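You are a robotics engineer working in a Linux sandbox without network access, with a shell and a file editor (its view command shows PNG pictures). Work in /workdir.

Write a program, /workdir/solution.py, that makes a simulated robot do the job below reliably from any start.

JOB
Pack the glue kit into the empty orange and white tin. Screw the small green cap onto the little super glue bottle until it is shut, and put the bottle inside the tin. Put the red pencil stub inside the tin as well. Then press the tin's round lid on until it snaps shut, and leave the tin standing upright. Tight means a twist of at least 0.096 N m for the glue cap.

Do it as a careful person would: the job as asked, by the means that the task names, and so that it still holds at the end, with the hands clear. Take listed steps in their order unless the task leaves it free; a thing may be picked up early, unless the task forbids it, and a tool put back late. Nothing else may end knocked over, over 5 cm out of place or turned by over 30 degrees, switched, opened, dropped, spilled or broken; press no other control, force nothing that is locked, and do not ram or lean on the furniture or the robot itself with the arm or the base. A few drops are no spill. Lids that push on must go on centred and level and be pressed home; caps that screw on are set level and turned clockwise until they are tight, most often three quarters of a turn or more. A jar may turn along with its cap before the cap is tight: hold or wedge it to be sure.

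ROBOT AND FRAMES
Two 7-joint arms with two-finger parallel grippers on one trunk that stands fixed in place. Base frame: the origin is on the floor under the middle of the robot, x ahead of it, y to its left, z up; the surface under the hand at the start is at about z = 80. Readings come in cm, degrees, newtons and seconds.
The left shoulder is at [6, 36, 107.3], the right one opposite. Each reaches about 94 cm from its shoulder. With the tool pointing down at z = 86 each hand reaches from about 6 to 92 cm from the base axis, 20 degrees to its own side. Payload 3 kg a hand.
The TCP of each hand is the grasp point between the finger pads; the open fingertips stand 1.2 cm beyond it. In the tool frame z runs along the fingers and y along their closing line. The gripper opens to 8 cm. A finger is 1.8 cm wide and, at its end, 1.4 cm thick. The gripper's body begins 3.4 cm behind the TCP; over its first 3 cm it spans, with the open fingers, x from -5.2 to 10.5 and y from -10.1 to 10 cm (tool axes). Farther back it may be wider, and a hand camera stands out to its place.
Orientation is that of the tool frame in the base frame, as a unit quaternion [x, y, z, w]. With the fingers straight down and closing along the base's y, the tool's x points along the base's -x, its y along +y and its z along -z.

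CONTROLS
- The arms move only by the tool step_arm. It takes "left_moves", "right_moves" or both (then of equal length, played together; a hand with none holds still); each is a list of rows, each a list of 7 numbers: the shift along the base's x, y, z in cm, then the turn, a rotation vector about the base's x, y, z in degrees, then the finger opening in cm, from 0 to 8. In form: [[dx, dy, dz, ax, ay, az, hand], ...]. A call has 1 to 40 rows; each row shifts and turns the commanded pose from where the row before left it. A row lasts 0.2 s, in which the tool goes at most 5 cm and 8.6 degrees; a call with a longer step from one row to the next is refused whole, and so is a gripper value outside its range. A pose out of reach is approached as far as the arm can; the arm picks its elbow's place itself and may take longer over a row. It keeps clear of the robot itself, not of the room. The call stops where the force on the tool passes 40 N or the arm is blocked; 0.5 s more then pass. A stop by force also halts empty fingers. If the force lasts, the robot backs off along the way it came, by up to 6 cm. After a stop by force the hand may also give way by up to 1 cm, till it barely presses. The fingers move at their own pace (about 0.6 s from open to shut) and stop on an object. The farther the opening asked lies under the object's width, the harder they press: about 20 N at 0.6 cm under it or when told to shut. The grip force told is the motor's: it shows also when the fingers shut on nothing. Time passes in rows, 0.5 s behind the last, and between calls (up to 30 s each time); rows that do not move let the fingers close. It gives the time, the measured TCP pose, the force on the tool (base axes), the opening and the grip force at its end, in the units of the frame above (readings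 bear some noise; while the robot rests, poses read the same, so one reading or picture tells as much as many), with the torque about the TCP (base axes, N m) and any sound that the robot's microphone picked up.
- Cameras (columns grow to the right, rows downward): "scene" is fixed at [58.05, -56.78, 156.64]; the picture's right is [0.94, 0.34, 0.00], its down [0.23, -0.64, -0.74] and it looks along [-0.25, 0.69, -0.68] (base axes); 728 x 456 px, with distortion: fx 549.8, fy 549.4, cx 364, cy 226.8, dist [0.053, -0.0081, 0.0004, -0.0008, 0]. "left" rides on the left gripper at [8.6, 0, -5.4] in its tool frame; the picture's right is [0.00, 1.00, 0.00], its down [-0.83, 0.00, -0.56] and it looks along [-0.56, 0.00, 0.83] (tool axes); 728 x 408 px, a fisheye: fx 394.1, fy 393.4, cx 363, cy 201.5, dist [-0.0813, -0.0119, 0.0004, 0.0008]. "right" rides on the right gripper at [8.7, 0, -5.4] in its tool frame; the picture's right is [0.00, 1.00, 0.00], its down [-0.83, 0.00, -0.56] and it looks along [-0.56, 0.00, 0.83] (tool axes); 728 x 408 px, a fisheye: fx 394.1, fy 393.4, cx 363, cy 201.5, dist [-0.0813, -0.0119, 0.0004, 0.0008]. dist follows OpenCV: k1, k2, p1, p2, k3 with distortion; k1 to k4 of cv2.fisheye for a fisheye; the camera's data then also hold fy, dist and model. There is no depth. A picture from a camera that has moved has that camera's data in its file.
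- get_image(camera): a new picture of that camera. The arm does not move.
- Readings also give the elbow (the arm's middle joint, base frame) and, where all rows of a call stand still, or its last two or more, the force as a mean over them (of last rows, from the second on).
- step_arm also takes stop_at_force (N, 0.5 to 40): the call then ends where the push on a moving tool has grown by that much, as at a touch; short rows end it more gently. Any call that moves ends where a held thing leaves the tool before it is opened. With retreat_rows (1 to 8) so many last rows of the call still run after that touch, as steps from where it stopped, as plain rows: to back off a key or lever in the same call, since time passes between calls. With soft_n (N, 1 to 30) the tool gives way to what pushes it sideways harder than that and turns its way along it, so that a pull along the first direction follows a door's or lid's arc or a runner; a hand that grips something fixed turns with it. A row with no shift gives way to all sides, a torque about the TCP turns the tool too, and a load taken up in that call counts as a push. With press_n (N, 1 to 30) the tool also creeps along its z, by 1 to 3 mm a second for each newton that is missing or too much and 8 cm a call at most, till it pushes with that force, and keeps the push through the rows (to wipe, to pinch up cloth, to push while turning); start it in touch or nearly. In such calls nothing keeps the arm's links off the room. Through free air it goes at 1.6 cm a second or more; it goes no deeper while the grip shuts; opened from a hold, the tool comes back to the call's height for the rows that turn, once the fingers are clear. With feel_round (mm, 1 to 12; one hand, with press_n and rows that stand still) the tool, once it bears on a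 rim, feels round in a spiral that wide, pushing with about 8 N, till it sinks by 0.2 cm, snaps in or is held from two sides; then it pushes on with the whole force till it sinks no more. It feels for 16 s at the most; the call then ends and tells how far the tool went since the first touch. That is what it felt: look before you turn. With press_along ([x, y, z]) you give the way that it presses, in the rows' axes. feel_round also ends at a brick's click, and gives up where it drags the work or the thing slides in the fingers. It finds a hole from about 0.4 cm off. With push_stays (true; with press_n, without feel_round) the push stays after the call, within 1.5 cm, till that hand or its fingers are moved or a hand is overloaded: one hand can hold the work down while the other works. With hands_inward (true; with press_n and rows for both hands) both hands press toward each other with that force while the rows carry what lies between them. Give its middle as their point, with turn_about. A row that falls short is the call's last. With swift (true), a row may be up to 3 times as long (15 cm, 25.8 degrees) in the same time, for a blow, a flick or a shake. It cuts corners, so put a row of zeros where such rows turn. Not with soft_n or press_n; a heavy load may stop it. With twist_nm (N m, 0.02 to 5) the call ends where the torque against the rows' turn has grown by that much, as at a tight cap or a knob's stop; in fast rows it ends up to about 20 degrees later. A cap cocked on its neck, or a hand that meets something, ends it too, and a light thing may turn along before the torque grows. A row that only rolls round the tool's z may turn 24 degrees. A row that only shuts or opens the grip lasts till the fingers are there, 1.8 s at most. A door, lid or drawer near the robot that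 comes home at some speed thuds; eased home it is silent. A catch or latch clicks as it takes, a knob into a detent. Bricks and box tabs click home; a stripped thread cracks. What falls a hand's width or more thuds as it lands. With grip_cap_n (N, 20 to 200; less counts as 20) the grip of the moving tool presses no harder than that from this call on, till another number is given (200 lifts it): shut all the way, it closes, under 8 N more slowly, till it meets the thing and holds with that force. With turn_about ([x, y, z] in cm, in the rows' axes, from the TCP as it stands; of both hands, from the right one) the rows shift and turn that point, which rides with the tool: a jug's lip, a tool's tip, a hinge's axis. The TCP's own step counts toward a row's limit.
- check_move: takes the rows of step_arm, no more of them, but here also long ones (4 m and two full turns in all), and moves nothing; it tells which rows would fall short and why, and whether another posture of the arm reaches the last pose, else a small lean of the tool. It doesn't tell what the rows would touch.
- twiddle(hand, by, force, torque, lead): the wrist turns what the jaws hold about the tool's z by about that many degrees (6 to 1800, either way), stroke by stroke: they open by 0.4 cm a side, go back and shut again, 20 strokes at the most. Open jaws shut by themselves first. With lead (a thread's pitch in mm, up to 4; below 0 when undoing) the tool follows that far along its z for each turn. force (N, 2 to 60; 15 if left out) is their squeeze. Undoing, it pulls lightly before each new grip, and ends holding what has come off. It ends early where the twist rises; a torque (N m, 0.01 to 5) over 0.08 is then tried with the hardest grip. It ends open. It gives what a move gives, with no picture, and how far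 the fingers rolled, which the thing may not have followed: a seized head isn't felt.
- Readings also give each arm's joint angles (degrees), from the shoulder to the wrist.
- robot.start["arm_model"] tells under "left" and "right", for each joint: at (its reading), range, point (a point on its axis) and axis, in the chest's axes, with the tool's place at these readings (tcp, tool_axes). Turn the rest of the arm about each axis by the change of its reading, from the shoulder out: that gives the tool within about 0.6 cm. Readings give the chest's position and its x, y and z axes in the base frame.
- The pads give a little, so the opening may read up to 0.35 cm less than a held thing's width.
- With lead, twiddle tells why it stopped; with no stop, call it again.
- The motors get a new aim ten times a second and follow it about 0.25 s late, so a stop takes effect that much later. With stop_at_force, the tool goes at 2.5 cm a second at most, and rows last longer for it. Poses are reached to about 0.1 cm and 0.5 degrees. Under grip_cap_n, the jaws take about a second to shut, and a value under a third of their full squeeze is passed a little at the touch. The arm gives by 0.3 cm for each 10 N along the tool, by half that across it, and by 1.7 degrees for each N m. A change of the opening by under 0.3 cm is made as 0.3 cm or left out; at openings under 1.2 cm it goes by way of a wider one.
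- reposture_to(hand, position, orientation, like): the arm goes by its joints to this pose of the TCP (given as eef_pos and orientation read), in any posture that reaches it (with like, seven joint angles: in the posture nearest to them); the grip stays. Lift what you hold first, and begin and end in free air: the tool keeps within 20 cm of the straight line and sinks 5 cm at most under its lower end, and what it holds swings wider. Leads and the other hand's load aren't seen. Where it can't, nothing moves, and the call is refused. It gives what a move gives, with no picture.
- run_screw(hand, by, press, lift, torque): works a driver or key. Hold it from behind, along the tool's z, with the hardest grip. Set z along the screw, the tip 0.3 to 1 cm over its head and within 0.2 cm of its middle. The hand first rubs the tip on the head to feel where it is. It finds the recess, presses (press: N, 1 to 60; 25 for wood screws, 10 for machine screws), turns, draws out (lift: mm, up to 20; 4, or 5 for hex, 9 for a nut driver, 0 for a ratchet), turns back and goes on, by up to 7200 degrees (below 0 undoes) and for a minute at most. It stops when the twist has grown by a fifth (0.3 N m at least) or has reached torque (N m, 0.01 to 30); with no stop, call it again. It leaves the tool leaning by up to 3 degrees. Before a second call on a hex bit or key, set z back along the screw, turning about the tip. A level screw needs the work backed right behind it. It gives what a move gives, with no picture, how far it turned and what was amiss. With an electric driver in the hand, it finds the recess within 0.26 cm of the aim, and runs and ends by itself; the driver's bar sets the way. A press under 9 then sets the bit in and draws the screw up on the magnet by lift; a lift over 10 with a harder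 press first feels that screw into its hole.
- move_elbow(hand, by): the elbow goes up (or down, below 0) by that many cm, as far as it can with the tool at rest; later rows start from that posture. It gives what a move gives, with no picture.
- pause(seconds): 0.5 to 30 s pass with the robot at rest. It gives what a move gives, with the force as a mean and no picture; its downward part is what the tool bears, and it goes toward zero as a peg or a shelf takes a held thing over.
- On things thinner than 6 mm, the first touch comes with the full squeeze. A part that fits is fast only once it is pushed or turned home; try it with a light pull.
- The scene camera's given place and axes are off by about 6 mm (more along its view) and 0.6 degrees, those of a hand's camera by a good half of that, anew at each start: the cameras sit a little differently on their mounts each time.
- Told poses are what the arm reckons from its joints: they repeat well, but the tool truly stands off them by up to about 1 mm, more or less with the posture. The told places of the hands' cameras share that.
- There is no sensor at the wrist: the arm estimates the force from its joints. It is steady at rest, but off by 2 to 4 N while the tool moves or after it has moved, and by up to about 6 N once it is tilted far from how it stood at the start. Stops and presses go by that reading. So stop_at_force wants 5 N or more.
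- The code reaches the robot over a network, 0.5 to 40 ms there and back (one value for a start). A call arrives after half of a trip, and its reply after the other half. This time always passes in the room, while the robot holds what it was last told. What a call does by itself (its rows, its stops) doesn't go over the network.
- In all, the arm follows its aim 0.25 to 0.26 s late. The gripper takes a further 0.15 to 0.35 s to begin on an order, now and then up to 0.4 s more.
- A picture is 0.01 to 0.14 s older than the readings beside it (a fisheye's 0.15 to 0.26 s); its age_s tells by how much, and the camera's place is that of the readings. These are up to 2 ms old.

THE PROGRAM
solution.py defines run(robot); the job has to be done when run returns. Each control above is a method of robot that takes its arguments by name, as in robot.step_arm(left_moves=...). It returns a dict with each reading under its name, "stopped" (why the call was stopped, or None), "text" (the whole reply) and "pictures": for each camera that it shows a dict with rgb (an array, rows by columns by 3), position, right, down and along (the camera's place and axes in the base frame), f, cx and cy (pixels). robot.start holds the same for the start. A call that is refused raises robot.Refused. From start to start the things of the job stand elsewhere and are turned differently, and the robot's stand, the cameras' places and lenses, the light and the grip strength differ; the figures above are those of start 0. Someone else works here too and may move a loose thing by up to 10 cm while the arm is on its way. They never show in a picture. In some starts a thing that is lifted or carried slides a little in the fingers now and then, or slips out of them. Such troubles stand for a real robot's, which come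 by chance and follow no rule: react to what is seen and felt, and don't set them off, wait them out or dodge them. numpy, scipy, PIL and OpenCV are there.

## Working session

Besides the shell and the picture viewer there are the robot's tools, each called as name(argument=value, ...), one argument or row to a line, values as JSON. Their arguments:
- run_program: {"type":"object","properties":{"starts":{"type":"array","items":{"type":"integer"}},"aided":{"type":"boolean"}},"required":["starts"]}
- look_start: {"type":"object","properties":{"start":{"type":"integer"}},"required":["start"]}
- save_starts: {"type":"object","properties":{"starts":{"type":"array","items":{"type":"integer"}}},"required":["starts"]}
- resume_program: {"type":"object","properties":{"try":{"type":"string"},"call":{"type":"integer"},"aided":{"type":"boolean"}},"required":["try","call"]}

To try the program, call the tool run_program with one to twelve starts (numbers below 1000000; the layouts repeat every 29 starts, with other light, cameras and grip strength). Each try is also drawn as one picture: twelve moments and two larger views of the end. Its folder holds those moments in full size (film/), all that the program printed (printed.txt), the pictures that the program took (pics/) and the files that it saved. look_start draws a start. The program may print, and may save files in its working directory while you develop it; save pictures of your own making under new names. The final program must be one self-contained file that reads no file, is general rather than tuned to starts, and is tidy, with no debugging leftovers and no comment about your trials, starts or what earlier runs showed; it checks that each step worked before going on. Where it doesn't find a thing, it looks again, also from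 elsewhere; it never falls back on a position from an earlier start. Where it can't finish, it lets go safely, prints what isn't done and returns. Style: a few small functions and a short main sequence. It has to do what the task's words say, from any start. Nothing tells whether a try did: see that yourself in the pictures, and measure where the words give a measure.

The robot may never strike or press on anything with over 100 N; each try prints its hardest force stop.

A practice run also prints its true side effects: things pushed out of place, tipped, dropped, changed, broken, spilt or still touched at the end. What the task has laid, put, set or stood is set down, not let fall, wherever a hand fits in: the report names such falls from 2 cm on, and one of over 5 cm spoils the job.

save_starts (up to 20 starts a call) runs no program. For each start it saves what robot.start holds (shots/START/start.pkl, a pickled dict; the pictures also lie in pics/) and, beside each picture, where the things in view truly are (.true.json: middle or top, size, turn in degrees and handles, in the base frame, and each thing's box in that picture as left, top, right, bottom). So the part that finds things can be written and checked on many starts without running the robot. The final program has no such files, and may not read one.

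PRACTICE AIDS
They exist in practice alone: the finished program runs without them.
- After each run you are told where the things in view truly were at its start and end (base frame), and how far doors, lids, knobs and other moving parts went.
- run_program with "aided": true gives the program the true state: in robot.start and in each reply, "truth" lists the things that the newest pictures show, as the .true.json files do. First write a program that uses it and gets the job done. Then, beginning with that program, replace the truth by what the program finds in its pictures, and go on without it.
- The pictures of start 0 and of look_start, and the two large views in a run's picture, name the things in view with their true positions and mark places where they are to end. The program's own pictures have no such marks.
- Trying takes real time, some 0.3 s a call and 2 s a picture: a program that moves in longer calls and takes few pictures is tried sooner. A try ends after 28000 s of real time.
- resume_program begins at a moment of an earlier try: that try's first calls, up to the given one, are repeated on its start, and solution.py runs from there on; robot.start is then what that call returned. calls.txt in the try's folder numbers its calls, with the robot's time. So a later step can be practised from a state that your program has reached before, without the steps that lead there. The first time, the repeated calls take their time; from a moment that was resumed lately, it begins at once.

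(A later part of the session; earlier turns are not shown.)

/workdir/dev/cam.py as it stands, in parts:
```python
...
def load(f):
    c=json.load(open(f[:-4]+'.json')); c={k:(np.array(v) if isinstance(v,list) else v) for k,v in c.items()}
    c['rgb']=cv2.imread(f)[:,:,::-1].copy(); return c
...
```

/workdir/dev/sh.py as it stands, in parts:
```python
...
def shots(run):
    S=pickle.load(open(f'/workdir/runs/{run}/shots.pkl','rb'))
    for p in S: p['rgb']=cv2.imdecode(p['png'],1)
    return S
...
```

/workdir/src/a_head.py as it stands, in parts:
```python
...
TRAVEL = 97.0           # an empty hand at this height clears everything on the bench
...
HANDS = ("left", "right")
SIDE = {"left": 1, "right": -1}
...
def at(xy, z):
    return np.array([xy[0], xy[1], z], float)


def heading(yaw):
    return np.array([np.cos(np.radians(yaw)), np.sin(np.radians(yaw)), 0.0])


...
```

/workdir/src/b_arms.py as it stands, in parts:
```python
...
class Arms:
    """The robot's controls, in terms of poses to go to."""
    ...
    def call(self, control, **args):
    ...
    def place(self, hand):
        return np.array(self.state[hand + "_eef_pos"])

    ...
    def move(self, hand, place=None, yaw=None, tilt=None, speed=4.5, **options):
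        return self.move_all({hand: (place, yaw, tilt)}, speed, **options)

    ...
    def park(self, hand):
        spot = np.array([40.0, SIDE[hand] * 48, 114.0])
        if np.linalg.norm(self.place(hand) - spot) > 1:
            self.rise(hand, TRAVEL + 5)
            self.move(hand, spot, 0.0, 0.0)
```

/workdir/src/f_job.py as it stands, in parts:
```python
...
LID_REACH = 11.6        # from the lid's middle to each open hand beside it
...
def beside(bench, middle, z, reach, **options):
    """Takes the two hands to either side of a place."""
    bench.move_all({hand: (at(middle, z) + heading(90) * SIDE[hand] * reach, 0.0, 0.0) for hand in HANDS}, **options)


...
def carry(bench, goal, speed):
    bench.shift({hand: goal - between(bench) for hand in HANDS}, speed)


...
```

View /tmp/m.png

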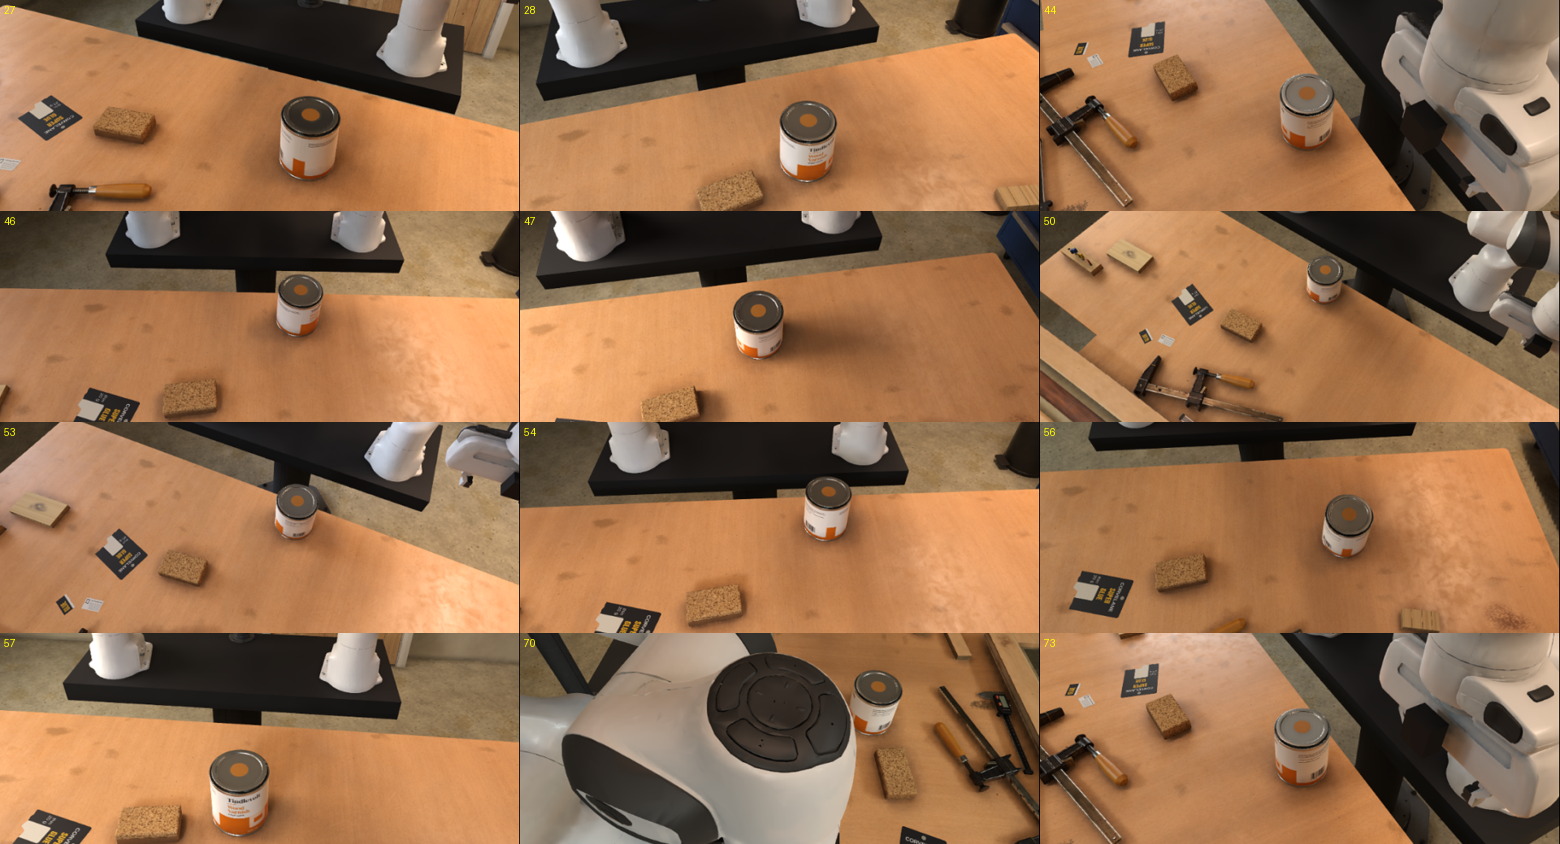

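```bash
cd /workdir && python3 - <<'EOF'
import json,glob,numpy as np
for f in sorted(glob.glob('runs/049_start56/pics/*.json')):
    j=json.load(open(f)); n=int(f.split('/')[-1][:3])
    if 190<n<320: print(f.split('/')[-1], np.round(j['position'],1), np.round(j['along'],2))
EOF
sed -n 176,215p runs/049_start56/calls.txt | awk '{print $1,$2,$4}' | paste -sd' ' | fold -w 200
```

```text
195_left.json [51.  33.8 99.5] [ 0.01 -0.98 -0.19]
198_left.json [ 42.5  28.8 104.6] [ 0.56 -0.65 -0.52]
226_left.json [ 59.9  17.  107.5] [ 0.39 -0.4  -0.83]
231_left.json [ 59.8  17.  101. ] [ 0.4  -0.4  -0.83]
239_left.json [ 65.2  11.7 106.9] [-0.03 -0.07 -1.  ]
243_left.json [ 47.   18.9 129.2] [ 0.21  0.   -0.98]
245_right.json [ 46.9 -19.  129.2] [ 0.21 -0.   -0.98]
249_left.json [ 38.   33.  127.2] [ 0.21 -0.01 -0.98]
251_right.json [ 38.1 -33.  127.3] [ 0.21 -0.   -0.98]
254_left.json [ 34.   15.  121.1] [ 0.21 -0.   -0.98]
256_right.json [ 33.9 -15.  121.2] [ 0.21  0.   -0.98]
262_left.json [ 69.8  20.3 103. ] [-0.49 -0.28 -0.82]
267_left.json [70.2 20.3 99. ] [-0.49 -0.28 -0.82]
277_left.json [ 60.6  29.8 102.6] [-0.49 -0.28 -0.82]
284_right.json [65.1  6.9 99.3] [-0.47 -0.31 -0.83]
290_right.json [65.3  6.9 88.9] [-0.47 -0.31 -0.83]
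301_right.json [ 48.9  15.7 100.1] [ 0.39  0.39 -0.83]
312_left.json [ 46.9  19.  129.2] [ 0.21 -0.   -0.98]
314_right.json [ 46.9 -19.  129.2] [ 0.21 -0.   -0.98]
317_left.json [ 38.1  33.  127.2] [ 0.21 -0.   -0.98]
319_right.json [ 38.  -32.8 127.1] [ 0.21 -0.   -0.98]
176 206.0 step_arm 177 207.1 step_arm 178 210.6 step_arm 179 211.7 step_arm 180 214.0 step_arm 181 215.1 step_arm 182 218.7 step_arm 183 219.8 step_arm 184 222.1 step_arm 185 235.3 twiddle 186 236.5 s
tep_arm 187 237.7 step_arm 188 239.2 step_arm 189 240.4 step_arm 190 242.7 step_arm 191 246.0 step_arm 192 248.3 step_arm 193 249.8 step_arm 194 250.8 pause 195 250.8 get_image 196 251.7 step_arm 197 
254.8 step_arm 198 255.5 step_arm 199 256.5 pause 200 256.6 get_image 201 260.1 step_arm 202 262.4 step_arm 203 263.8 step_arm 204 265.1 step_arm 205 267.6 step_arm 206 268.6 pause 207 268.6 get_image
 208 269.5 step_arm 209 273.1 step_arm 210 274.1 pause 211 274.1 get_image 212 275.2 pause 213 275.2 get_image 214 280.0 step_arm 215 281.1 pause
```

```bash
cd /workdir && cat dev/ed.py dev/sh.py dev/v.py; grep -n -B8 -A14 "not between" runs/048_start52/log.txt | cut -c1-220
```

```text
def sub(f,*pairs):
    f='/workdir/src/'+f; s=open(f).read()
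    for a,b in pairs:
        assert s.count(a)==1,(f,s.count(a),a)
        s=s.replace(a,b)
    open(f,'w').write(s)
def between(f,start,end,new):
    f='/workdir/src/'+f; s=open(f).read(); i=s.index(start); j=s.index(end,i+1)
    open(f,'w').write(s[:i]+new+s[j:])
import pickle, cv2, numpy as np, glob, sys
def shots(run):
    S=pickle.load(open(f'/workdir/runs/{run}/shots.pkl','rb'))
    for p in S: p['rgb']=cv2.imdecode(p['png'],1)
    return S
def sheet(ims,labels=None,cols=3,s=1.0,out='/tmp/m.png'):
    ims=[cv2.resize(i,None,fx=s,fy=s,interpolation=cv2.INTER_AREA if s<1 else cv2.INTER_CUBIC) if s!=1 else i.copy() for i in ims]
    ims=[np.dstack([i]*3) if i.ndim==2 else i for i in ims]
    w=max(i.shape[1] for i in ims);h=max(i.shape[0] for i in ims)
    M=np.zeros((h*((len(ims)+cols-1)//cols),w*cols,3),np.uint8)
    for k,i in enumerate(ims):
        i=np.ascontiguousarray(i.astype(np.uint8))
        if labels: cv2.putText(i,str(labels[k]),(3,13),0,0.45,(0,0,0),3);cv2.putText(i,str(labels[k]),(3,13),0,0.45,(255,255,0),1)
        M[k//cols*h:k//cols*h+i.shape[0],k%cols*w:k%cols*w+i.shape[1]]=i
    cv2.imwrite(out,M[:,:,::-1])
if __name__=='__main__':
    S=shots(sys.argv[1]); idx=range(len(S)) if len(sys.argv)<3 or sys.argv[2]=='all' else eval(sys.argv[2])
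    sheet([S[i]['rgb'] for i in idx],[f"{i} {S[i]['tag']} {S[i]['cam']}" for i in idx],int(sys.argv[3]) if len(sys.argv)>3 else 4,float(sys.argv[4]) if len(sys.argv)>4 else 0.5)
RUNS=['015_start0','015_start1','015_start2','018_start3','018_start4']+[f'022_start{k}' for k in range(5,15)]
NEW=[f'023_start{k}' for k in (29,30,31,32,36,37,42,43)]
import sys; sys.path.insert(0,'/workdir/dev')
from sh import *
for f in ('a_head','c_view','d_things'): exec(open(f'/workdir/src/{f}.py').read())
MM=pickle.load(open('/workdir/dev/mm2.pkl','rb'))
def tp(p,n): return np.array(p['truth'][n]['centre'])
def mk(p,r=None):
    m=p['mount'] if 'mount' in p else MM.get(r,{}).get(p['cam'],np.zeros(6))*(p['tag']!='survey')
    R=Rotation.from_quat(p['quat']); return View(p,m,[R.apply(s)+p['tcp'] for s in finger_solids(p['width'])])
def draw(v,solids,edges=(),s=3,pad=15):
    P=[v.outline(x)[1] for x in solids]; A=np.vstack(P); lo=np.maximum(A.min(0)-pad,0).astype(int); hi=(A.max(0)+pad).astype(int)
    im=cv2.resize(v.picture['rgb'][lo[1]:hi[1],lo[0]:hi[0]],None,fx=s,fy=s,interpolation=cv2.INTER_CUBIC)
    for q in A: cv2.circle(im,tuple(np.round(((q-lo+0.5)*s-0.5)*16).astype(int)),12,(0,80,255),-1,cv2.LINE_AA,4)
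    for e in edges:
        for q in e: cv2.circle(im,tuple(np.round(((q-lo+0.5)*s-0.5)*16).astype(int)),12,(255,255,0),-1,cv2.LINE_AA,4)
    return im
32-357    at pack_pencil [41.88, 2.01, 97.93] 8.00 [40.06, -48.08, 113.95] 8.00  55 call 255
33-393 survey 65 call 282 tin [45, 6] 0.2; lid [53, -23] 0.3
34-403 in_tin 1 True
35-422 survey 72 call 302 tin [45, 6] 0.2; lid [53, -23] 0.3
36-438 calib right [0.01, -0.16, -0.28, -0.01, 0.0, 0.03] err [0.04, -0.01, 0.0]
37-470   touch left True [52.97, -11.25, 81.26]
38-472   touch right True [53.02, -34.46, 81.29]
39-485 released
40:485 TROUBLE the lid is not between the hands
41-485    at shut_tin>lay_lid [53.07, -8.76, 99.91] 8.00 [53.09, -36.94, 99.99] 8.00  81 call 346
42-520 survey 89 call 370 tin [45, 6] 0.2; lid [53, -20] 0.0
43-540 calib right [0.04, -0.16, -0.3, 0.02, 0.1, -0.08] err [0.02, 0.05, 0.0]
44-570   touch left True [52.85, -8.6, 81.24]
45-572   touch right True [52.76, -31.88, 81.28]
46-585 lid over [-0.07, 0.1, -1.16] [0.04, -0.06, 0.0]
47-587   touch carry [44.8, 5.68, 93.31] 93.33 [0.9, 8.0, 0.9] [-0.2, -7.1, -0.3]
48-590 released
49-603    true [0.0, 0.0] 91.90 0
50-603 lid offset [-0.07, -0.17, 0.0]
51-622    true [0.0, 0.0] 91.90 0
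52-622 lid offset [-0.06, -0.12, 0.0]
53-635 STOP _run_module_as_main>_run_code>shut_tin>press_lid>move>move_all>play stopped in row 32 (right hand): the force on the tool changed by as much as was asked; the [2.1, -0.6, 0.7] [-1.0, -0.1, 2.0] call 437
54-635 HEARD heard: snap _run_module_as_main>_run_code>shut_tin>press_lid>move>move_all>play call 437
```

```bash
cd /workdir && python3 dev/sh.py 048_start52 "range(75,81)" 3 0.7 && python3 - <<'EOF'
import sys; sys.path.insert(0,'dev')
from sh import *
S=shots('048_start52')
for i in range(74,83):
    p=S[i]; print(i,p['tag'],p['cam'],p['t'],p['call'],np.round(p['tcp'],1),p['truth']['lid']['centre'],p['truth']['lid']['tilt'],'lid' in p['seen'])
EOF
sed -n 322,346p runs/048_start52/calls.txt | awk '{print $1,$2,$4}' | paste -sd' ' | fold -w 200
```

```text
74 lay_lid/look_round right 437.7 312 [ 53.2 -23.2  95. ] [53.0, -23.0, 80.2] 0 True
75 lay_lid/aim right 445.2 317 [44.8  5.7 98.7] [53.0, -23.0, 80.2] 0 True
76 lay_lid/aim right 447.2 320 [44.7  5.9 98.7] [53.0, -23.0, 80.2] 0 True
77 lay_lid/aim right 451.9 325 [ 53. -23.  94.] [53.0, -23.0, 80.2] 0 True
78 lay_lid/take_lid right 466.0 331 [ 53.  -34.6  83. ] [53.0, -23.0, 80.2] 0 True
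79 shut_tin/lay_lid left 478.3 340 [ 52.6 -11.4  82.8] [52.8, -22.0, 80.2] 0 True
80 shut_tin/lay_lid right 479.5 342 [ 52.9 -32.8  82.9] [52.8, -22.0, 80.2] 0 True
81 shut_tin/survey left 495.4 353 [ 53.   19.1 120.9] [52.8, -20.4, 80.2] 0 True
82 shut_tin/survey right 496.5 355 [ 52.9 -19.  121. ] [52.8, -20.4, 80.2] 0 True
322 450.1 step_arm 323 450.9 step_arm 324 451.9 pause 325 451.9 get_image 326 453.4 step_arm 327 457.5 step_arm 328 459.8 step_arm 329 465.0 step_arm 330 466.0 pause 331 466.1 get_image 332 467.1 step
_arm 333 469.6 step_arm 334 472.5 step_arm 335 473.2 step_arm 336 475.8 step_arm 337 476.5 step_arm 338 477.3 step_arm 339 478.3 pause 340 478.4 get_image 341 479.5 pause 342 479.5 get_image 343 480.6
 step_arm 344 481.5 step_arm 345 483.3 step_arm 346 484.8 step_arm
```

View /tmp/m.png

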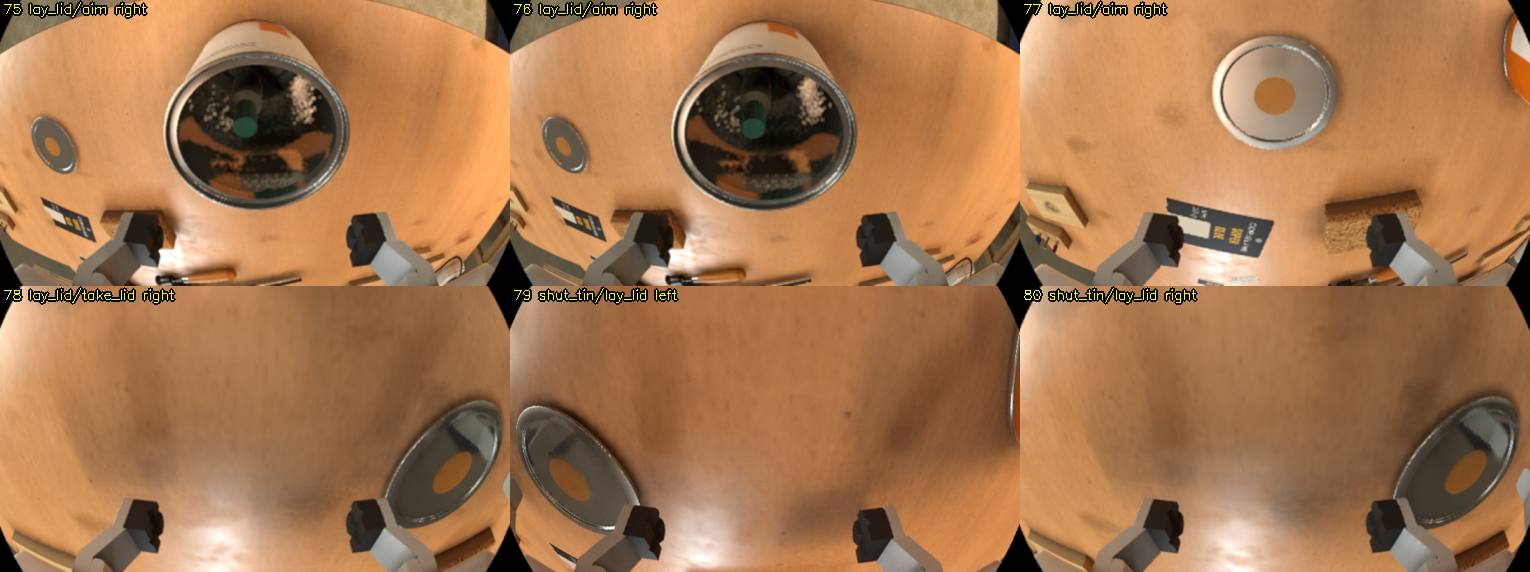

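```bash
cd /workdir && cat > solution.py <<'EOF'
def run(robot):
    s = robot.start
    print(s["left_eef_pos"], s["right_eef_pos"], s["left_force"], s["right_force"], "stopped:", s["stopped"])
    print(s["text"][-700:])
EOF
```

```text
(no output)
```

resume_program(
  try="runs/048_start52",
  call=337,
)

```text
start 52: the program ran to its end; ended at 477 s after 0 calls; force stops 0; side effects: varnish/cap is still touched; picture: runs/068_start52/film.png
truly, at the start (base frame, cm): super glue bottle middle [67.4, 20.1, 83.9], turned 102.0 degrees; wood varnish tin middle [48.8, -5.2, 85.8], turned 73.0 degrees; pencil stub middle [41.9, -16.5, 80.4], turned 62.0 degrees; glue cap middle [57.0, 25.0, 81.4], turned -90.0 degrees; sanding block middle [67.5, -12.0, 81.5], turned -82.0 degrees; lid middle [53.0, -23.0, 80.2], turned -90.0 degrees; torn glue card middle [70.6, -29.7, 80.0], turned -15.0 degrees; bar clamp pad middle [85.6, -13.6, 81.3], slid to 0.0 (shut -0.3, open 2.8); bar clamp screw handle middle [81.4, -2.9, 81.3], turned to 0.0 degrees (shut -432.0, open 4032.0); card shim middle [83.5, -27.5, 80.0], turned -78.0 degrees
truly, at the end (base frame, cm): super glue bottle middle [45.4, 5.1, 84.3], turned 169.0 degrees; wood varnish tin middle [44.7, 5.8, 85.8], turned 74.0 degrees; pencil stub middle [44.4, 6.7, 80.8], turned 45.0 degrees; lid middle [53.0, -22.9, 81.2], turned -90.0 degrees; sanding block middle [67.5, -12.0, 81.5], turned -82.0 degrees; torn glue card middle [70.6, -29.7, 80.0], turned -15.0 degrees; glue cap middle [45.4, 5.1, 87.1], turned 108.0 degrees; bar clamp screw handle middle [81.4, -2.9, 81.3], turned to 0.0 degrees (shut -432.0, open 4032.0); maple test piece middle [69.0, -58.5, 80.9],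 turned -86.0 degrees; card shim middle [83.5, -27.5, 80.0], turned -78.0 degrees; bar clamp pad middle [85.6, -13.6, 81.3], slid to 0.0 (shut -0.3, open 2.8); card shim middle [86.0, -33.5, 80.0], turned -110.0 degrees; bar clamp clutch lever middle [88.1, -7.9, 81.3], turned to -0.0 degrees (shut 0.0, open 14.0); bar clamp jaw middle [89.6, -9.1, 81.3], slid to 12.25 (shut 3.0, open 32.5); bar clamp middle [86.9, -5.8, 81.3], turned -69.0 degrees; 10 mm straight bit middle [79.0, -64.6, 83.1], turned -90.0 degrees
truly, parts that move: bar clamp pad slides from -3 (shut) to 28 (open) mm: 0 at the start, 0 to 0 on the way, 0 at the end; bar clamp screw handle turns from -432 (shut) to 4032 (open) degrees: 0 at the start, 0 to 0 on the way, 0 at the end; bar clamp clutch lever turns from 0 (shut) to 14 (open) degrees: -0 at the start, -0 to -0 on the way, -0 at the end; bar clamp jaw slides from 30 (shut) to 325 (open) mm: 122.5 at the start, 122.5 to 122.5 on the way, 122.5 at the end; caliper slider slides from 0 (shut) to 150 (open) mm: 0 at the start, 0 to 0 on the way, 0 at the end
[53.06, -12.33, 82.08] [53.01, -33.41, 82.76] [2.1, 5.5, 0.0] [1.7, -7.4, 0.7] stopped: None
3.8]
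left_elbow: [20.6, 12.89, 125.1]
left hand out of reach, approached as far as the arm can: row 1 (row 1: the arm would meet the other arm; short by 0.5 cm and 0.0 degrees)
right_eef_pos: [53.01, -33.41, 82.76]
right_orientation: [0.004, 1.0, 0.0, 0.0]
right_force: [1.7, -7.4, 0.7]
right_ft_torque: [0.27, 0.25, 0.03]
right_grip_width: 7.91
right_grip_force: 0.1
right_joint angles: [-116.3, -27.8, 125.2, 139.7, 46.0, 31.9, -28.8]
right_elbow: [20.5, -22.0, 133.02]
left joints allow a turn about the tool's z of: [240.0, 0.0]
right joints allow a turn about the tool's z of: [40.0, 0.0]
chest position: [0.01, -0.0, 107.3]
chest axes: [[1.0, 0.0, -0.0002], [0.0, 1.0, 0.0], [0.0002, 0.0, 1.0]]
```

```bash
cd /workdir && cat > dev/elbow_test.py <<'EOF'

def post(b, tag):
    print(tag, b.state["t"], *[(b.place(h).round(1).tolist(), b.state[h + "_elbow"], b.state[h + "_joint angles"]) for h in HANDS], sep="\n    ")
    for l in b.state["text"].splitlines():
        if "reach" in l or "elbow went" in l: print("   !!", l)
def run(robot):
    robot.start['arm_model']={h:{'point':[[6,36*SIDE[h],0]]} for h in HANDS}
    b = Arms(robot)
    post(b, "start")
    lid, tin = np.array([53, -23, 80.]), np.array([44.7, 5.8, 80])
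    def check():
        rows = {}
        for h in HANDS:
            pts = [b.place(h)] + [at(m, z) + heading(90) * SIDE[h] * 10.3 for m, z in ((lid, 81.3), (lid, 95.7), (tin, 95.7), (tin, 93.3))]
            rows[h + "_moves"] = [[*np.round(d, 3).tolist(), 0, 0, 0, 8] for d in np.diff(pts, axis=0)]
        r = robot.check_move(**rows)
        print("CHECK", {k: v for k, v in r.items() if k != "pictures"})
    check()
    for h in HANDS:
        b.call("move_elbow", hand=h, by=20)
        post(b, "elbow " + h); print(b.state["text"][-150:])
    check()
    beside(b, lid, 83, LID_REACH, speed=1.5); post(b, "down")
    beside(b, lid, 82, 10.6, speed=1); post(b, "in")
    carry(b, at(lid, 95.7), 1.5); post(b, "up")
    carry(b, at(tin, 95.7), 1.5); post(b, "over")
EOF
(cat src/[a-f]_*.py | grep -v -E '^\s*note\('; cat dev/elbow_test.py) > solution.py
```

```text
(no output)
```

resume_program(
  try="runs/048_start52",
  call=328,
)

```text
start 52: the program ran to its end; ended at 473 s after 8 calls; force stops 0; side effects: none; picture: runs/069_start52/film.png
truly, at the start (base frame, cm): super glue bottle middle [67.4, 20.1, 83.9], turned 102.0 degrees; wood varnish tin middle [48.8, -5.2, 85.8], turned 73.0 degrees; pencil stub middle [41.9, -16.5, 80.4], turned 62.0 degrees; glue cap middle [57.0, 25.0, 81.4], turned -90.0 degrees; sanding block middle [67.5, -12.0, 81.5], turned -82.0 degrees; lid middle [53.0, -23.0, 80.2], turned -90.0 degrees; torn glue card middle [70.6, -29.7, 80.0], turned -15.0 degrees; bar clamp pad middle [85.6, -13.6, 81.3], slid to 0.0 (shut -0.3, open 2.8); bar clamp screw handle middle [81.4, -2.9, 81.3], turned to 0.0 degrees (shut -432.0, open 4032.0); card shim middle [83.5, -27.5, 80.0], turned -78.0 degrees
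truly, at the end (base frame, cm): super glue bottle middle [45.4, 5.1, 84.3], turned 169.0 degrees; wood varnish tin middle [44.7, 5.8, 85.8], turned 74.0 degrees; pencil stub middle [44.4, 6.7, 80.8], turned 45.0 degrees; glue cap middle [45.4, 5.1, 87.1], turned 108.0 degrees; lid middle [53.0, -23.0, 80.2], turned -90.0 degrees; sanding block middle [67.5, -12.0, 81.5], turned -82.0 degrees; torn glue card middle [70.6, -29.7, 80.0], turned -15.0 degrees; bar clamp screw handle middle [81.4, -2.9, 81.3], turned to 0.0 degrees (shut -432.0, open 4032.0); bar clamp pad middle [85.6, -13.6, 81.3], slid to 0.0 (shut -0.3, open 2.8)
truly, parts that move: bar clamp pad slides from -3 (shut) to 28 (open) mm: 0 at the start, 0 to 0 on the way, 0 at the end; bar clamp screw handle turns from -432 (shut) to 4032 (open) degrees: 0 at the start, 0 to 0 on the way, 0 at the end; bar clamp clutch lever turns from 0 (shut) to 14 (open) degrees: -0 at the start, -0 to -0 on the way, -0 at the end; bar clamp jaw slides from 30 (shut) to 325 (open) mm: 122.5 at the start, 122.5 to 122.5 on the way, 122.5 at the end; caliper slider slides from 0 (shut) to 150 (open) mm: 0 at the start, 0 to 0 on the way, 0 at the end
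start
    459.8
    ([53.0, -11.4, 94.0], [15.4, 13.69, 129.2], [-99.7, -36.1, 138.4, 97.2, 27.6, 57.5, 28.9])
    ([53.1, -34.6, 94.0], [13.2, -26.0, 137.52], [-84.0, -17.8, 86.7, 140.8, 26.2, 43.4, -17.1])
CHECK {'stopped': None, 'text': 'left hand would fall short: row 2 (row 2: the arm would meet the other arm; short by 12.6 cm and 0.0 degrees; another posture of the arm reaches the last pose)', 'left hand would fall short': 'row 2 (row 2: the arm would meet the other arm; short by 12.6 cm and 0.0 degrees; another posture of the arm reaches the last pose)'}
elbow left
    461.2
    ([53.0, -11.4, 93.9], [18.91, 17.31, 130.81], [-117.6, -30.0, 160.3, 98.2, 11.9, 54.0, 38.0])
    ([53.1, -34.6, 94.0], [13.2, -26.0, 137.52], [-84.0, -17.8, 86.7, 140.8, 26.1, 43.4, -17.1])
   !! left hand out of reach, approached as far as the arm can: row 1
1]
right_elbow: [13.2, -26.0, 137.52]
chest position: [0.0, 0.01, 107.3]
chest axes: [[1.0, 0.0, -0.0001], [0.0, 1.0, -0.0001], [0.0001, 0.0001, 1.0]]
elbow right
    462.5
    ([53.0, -11.4, 93.9], [18.91, 17.31, 130.81], [-117.6, -30.0, 160.3, 98.1, 12.0, 54.0, 38.0])
    ([53.1, -34.6, 94.0], [13.42, -33.48, 139.01], [-69.3, -4.2, 71.3, 141.8, 6.1, 39.7, -2.6])
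   !! right hand out of reach, approached as far as the arm can: row 1
, approached as far as the arm can: row 1
chest position: [-0.01, -0.01, 107.3]
chest axes: [[1.0, 0.0, 0.0], [0.0, 1.0, 0.0001], [0.0, -0.0001, 1.0]]
CHECK {'stopped': None, 'text': 'every row is in reach', 'every row is in reach': ''}
down
    464.7
    ([53.0, -11.4, 83.0], [16.59, 10.1, 124.1], [-101.9, -46.9, 142.1, 97.6, 36.7, 48.6, 23.9])
    ([53.0, -34.5, 83.0], [21.71, -45.61, 134.3], [-51.0, 22.8, 47.9, 140.8, -37.3, 28.6, 28.5])
in
    465.6
    ([53.0, -12.4, 82.0], [16.91, 9.59, 123.11], [-102.3, -49.0, 142.8, 95.3, 37.2, 48.9, 24.5])
    ([53.0, -33.6, 82.0], [22.6, -45.6, 133.69], [-48.2, 24.3, 45.8, 140.3, -39.4, 28.0, 31.0])
up
    468.5
    ([53.0, -12.4, 95.7], [15.9, 14.4, 129.71], [-102.3, -34.5, 141.7, 94.9, 24.0, 59.2, 31.7])
    ([53.0, -33.6, 95.7], [12.21, -30.71, 138.89], [-66.9, -9.6, 70.1, 141.0, 13.2, 43.0, -7.2])
over
    473.0
    ([44.7, 16.4, 95.7], [11.6, 40.4, 139.18], [-103.2, 14.7, 129.0, 147.8, -16.7, 42.6, 39.1])
    ([44.7, -4.9, 95.7], [5.81, -21.81, 136.68], [-53.9, -20.9, 92.1, 134.9, 28.6, 48.1, 18.0])
```

```bash
cd /workdir && cat runs/069_start52/printed.txt | cut -c1-700
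```

```text
start
    459.8
    ([53.0, -11.4, 94.0], [15.4, 13.69, 129.2], [-99.7, -36.1, 138.4, 97.2, 27.6, 57.5, 28.9])
    ([53.1, -34.6, 94.0], [13.2, -26.0, 137.52], [-84.0, -17.8, 86.7, 140.8, 26.2, 43.4, -17.1])
CHECK {'stopped': None, 'text': 'left hand would fall short: row 2 (row 2: the arm would meet the other arm; short by 12.6 cm and 0.0 degrees; another posture of the arm reaches the last pose)', 'left hand would fall short': 'row 2 (row 2: the arm would meet the other arm; short by 12.6 cm and 0.0 degrees; another posture of the arm reaches the last pose)'}
elbow left
    461.2
    ([53.0, -11.4, 93.9], [18.91, 17.31, 130.81], [-117.6, -30.0, 160.3, 98.2, 11.9, 54.0, 38.0])
    ([53.1, -34.6, 94.0], [13.2, -26.0, 137.52], [-84.0, -17.8, 86.7, 140.8, 26.1, 43.4, -17.1])
   !! left hand out of reach, approached as far as the arm can: row 1
1]
right_elbow: [13.2, -26.0, 137.52]
chest position: [0.0, 0.01, 107.3]
chest axes: [[1.0, 0.0, -0.0001], [0.0, 1.0, -0.0001], [0.0001, 0.0001, 1.0]]
elbow right
    462.5
    ([53.0, -11.4, 93.9], [18.91, 17.31, 130.81], [-117.6, -30.0, 160.3, 98.1, 12.0, 54.0, 38.0])
    ([53.1, -34.6, 94.0], [13.42, -33.48, 139.01], [-69.3, -4.2, 71.3, 141.8, 6.1, 39.7, -2.6])
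   !! right hand out of reach, approached as far as the arm can: row 1
, approached as far as the arm can: row 1
chest position: [-0.01, -0.01, 107.3]
chest axes: [[1.0, 0.0, 0.0], [0.0, 1.0, 0.0001], [0.0, -0.0001, 1.0]]
CHECK {'stopped': None, 'text': 'every row is in reach', 'every row is in reach': ''}
down
    464.7
    ([53.0, -11.4, 83.0], [16.59, 10.1, 124.1], [-101.9, -46.9, 142.1, 97.6, 36.7, 48.6, 23.9])
    ([53.0, -34.5, 83.0], [21.71, -45.61, 134.3], [-51.0, 22.8, 47.9, 140.8, -37.3, 28.6, 28.5])
in
    465.6
    ([53.0, -12.4, 82.0], [16.91, 9.59, 123.11], [-102.3, -49.0, 142.8, 95.3, 37.2, 48.9, 24.5])
    ([53.0, -33.6, 82.0], [22.6, -45.6, 133.69], [-48.2, 24.3, 45.8, 140.3, -39.4, 28.0, 31.0])
up
    468.5
    ([53.0, -12.4, 95.7], [15.9, 14.4, 129.71], [-102.3, -34.5, 141.7, 94.9, 24.0, 59.2, 31.7])
    ([53.0, -33.6, 95.7], [12.21, -30.71, 138.89], [-66.9, -9.6, 70.1, 141.0, 13.2, 43.0, -7.2])
over
    473.0
    ([44.7, 16.4, 95.7], [11.6, 40.4, 139.18], [-103.2, 14.7, 129.0, 147.8, -16.7, 42.6, 39.1])
    ([44.7, -4.9, 95.7], [5.81, -21.81, 136.68], [-53.9, -20.9, 92.1, 134.9, 28.6, 48.1, 18.0])
```

```bash
cd /workdir && cat > dev/rep_test.py <<'EOF'

def post(b, tag):
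    print(tag, b.state["t"], *[(b.place(h).round(1).tolist(), b.state[h + "_elbow"], b.state[h + "_joint angles"]) for h in HANDS], sep="\n    ")
    for l in b.state["text"].splitlines():
        if "reach" in l or "elbow went" in l: print("   !!", l)
def run(robot):
    robot.start['arm_model']={h:{'point':[[6,36*SIDE[h],0]]} for h in HANDS}
    b = Arms(robot)
    for h in HANDS: b.park(h)
    post(b, "parked")
    for h in HANDS:
        try:
            r = b.call("reposture_to", hand=h, position=b.state[h + "_eef_pos"], orientation=b.state[h + "_orientation"], like=[0, -40, 0, 140, 0, 80, 0])
            post(b, "reposture " + h); print(r["text"][-200:], r["stopped"])
        except Trouble as t: print(t)
    lid = np.array([53, -23, 80.])
    b.move("right", at(lid, TRAVEL + 3) - 14 * heading(90), 0.0)
    beside(b, lid, TRAVEL + 3, 14)
    beside(b, lid, TRAVEL - 3, LID_REACH); post(b, "beside")
    for h in HANDS: b.park(h)
    post(b, "parked")
EOF
(cat src/[a-f]_*.py | grep -v -E '^\s*note\('; cat dev/rep_test.py) > solution.py; python3 - <<'EOF'
import pickle,glob
s=pickle.load(open(sorted(glob.glob('/workdir/shots/*/start.pkl'))[0],'rb'))
print(s['arm_model']['left']['range'], s['arm_model']['right']['range'])
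EOF
```

```text
[[-164.0, 164.0], [-99.0, 99.0], [-164.0, 164.0], [6.0, 174.0], [-164.0, 164.0], [-33.0, 179.0], [-209.0, 119.0]] [[-164.0, 164.0], [-99.0, 99.0], [-164.0, 164.0], [6.0, 174.0], [-164.0, 164.0], [-33.0, 179.0], [-209.0, 119.0]]
```

resume_program(
  try="runs/048_start52",
  call=328,
)

```text
start 52: the program ran to its end; ended at 489 s after 13 calls; force stops 0; side effects: none; picture: runs/070_start52/film.png
truly, at the start (base frame, cm): super glue bottle middle [67.4, 20.1, 83.9], turned 102.0 degrees; wood varnish tin middle [48.8, -5.2, 85.8], turned 73.0 degrees; pencil stub middle [41.9, -16.5, 80.4], turned 62.0 degrees; glue cap middle [57.0, 25.0, 81.4], turned -90.0 degrees; sanding block middle [67.5, -12.0, 81.5], turned -82.0 degrees; lid middle [53.0, -23.0, 80.2], turned -90.0 degrees; torn glue card middle [70.6, -29.7, 80.0], turned -15.0 degrees; bar clamp pad middle [85.6, -13.6, 81.3], slid to 0.0 (shut -0.3, open 2.8); bar clamp screw handle middle [81.4, -2.9, 81.3], turned to 0.0 degrees (shut -432.0, open 4032.0); card shim middle [83.5, -27.5, 80.0], turned -78.0 degrees
truly, at the end (base frame, cm): wood varnish tin middle [44.7, 5.8, 85.8], turned 74.0 degrees; lid middle [53.0, -23.0, 80.2], turned -90.0 degrees
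truly, parts that move: bar clamp pad slides from -3 (shut) to 28 (open) mm: 0 at the start, 0 to 0 on the way, 0 at the end; bar clamp screw handle turns from -432 (shut) to 4032 (open) degrees: 0 at the start, 0 to 0 on the way, 0 at the end; bar clamp clutch lever turns from 0 (shut) to 14 (open) degrees: -0 at the start, -0 to -0 on the way, -0 at the end; bar clamp jaw slides from 30 (shut) to 325 (open) mm: 122.5 at the start, 122.5 to 122.5 on the way, 122.5 at the end
parked
    466.8
    ([40.0, 48.0, 114.0], [-6.2, 58.41, 127.69], [-132.3, 60.6, 132.8, 139.1, -39.5, 91.1, 18.8])
    ([40.0, -48.0, 114.0], [1.89, -18.69, 134.71], [-62.0, -44.3, 33.3, 141.3, 23.3, 79.1, -41.8])
reposture left
    472.0
    ([40.0, 48.0, 114.0], [-6.39, 36.41, 137.51], [-5.8, -36.5, -11.2, 142.2, -7.0, 74.3, -12.9])
    ([40.0, -48.0, 114.0], [2.0, -18.8, 134.71], [-62.0, -44.3, 33.4, 141.3, 23.2, 79.1, -41.7])
ight_joint angles: [-62.0, -44.3, 33.4, 141.3, 23.2, 79.1, -41.7]
right_elbow: [2.0, -18.8, 134.71]
chest position: [-0.01, -0.0, 107.3]
chest axes: [[1.0, 0.0, 0.0], [0.0, 1.0, 0.0], [0.0, 0.0, 1.0]] None
reposture right
    474.4
    ([40.0, 48.0, 114.0], [-6.39, 36.41, 137.51], [-5.8, -36.5, -11.2, 142.2, -7.0, 74.3, -12.9])
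    ([40.0, -48.0, 114.0], [-6.6, -36.4, 137.4], [-5.7, -36.8, -11.4, 142.5, -6.6, 73.8, -13.4])
ight_joint angles: [-5.7, -36.8, -11.4, 142.5, -6.6, 73.8, -13.4]
right_elbow: [-6.6, -36.4, 137.4]
chest position: [-0.01, -0.0, 107.3]
chest axes: [[1.0, 0.0, 0.0], [0.0, 1.0, 0.0], [0.0, 0.0, 1.0]] None
beside
    481.7
    ([52.9, -11.5, 94.0], [25.02, 23.28, 130.69], [25.6, 30.5, 22.9, 98.2, -14.4, 54.2, 54.1])
    ([53.0, -34.6, 94.1], [13.3, -35.8, 139.08], [3.2, -1.7, -1.5, 142.2, -0.2, 39.0, 1.8])
parked
    489.3
    ([40.1, 47.9, 114.0], [-6.51, 36.6, 137.51], [-4.9, -36.7, -11.9, 142.3, -7.2, 73.9, -12.2])
    ([40.0, -48.0, 114.0], [-6.51, -36.42, 137.5], [-5.7, -36.7, -11.5, 142.3, -6.7, 74.0, -13.2])
```

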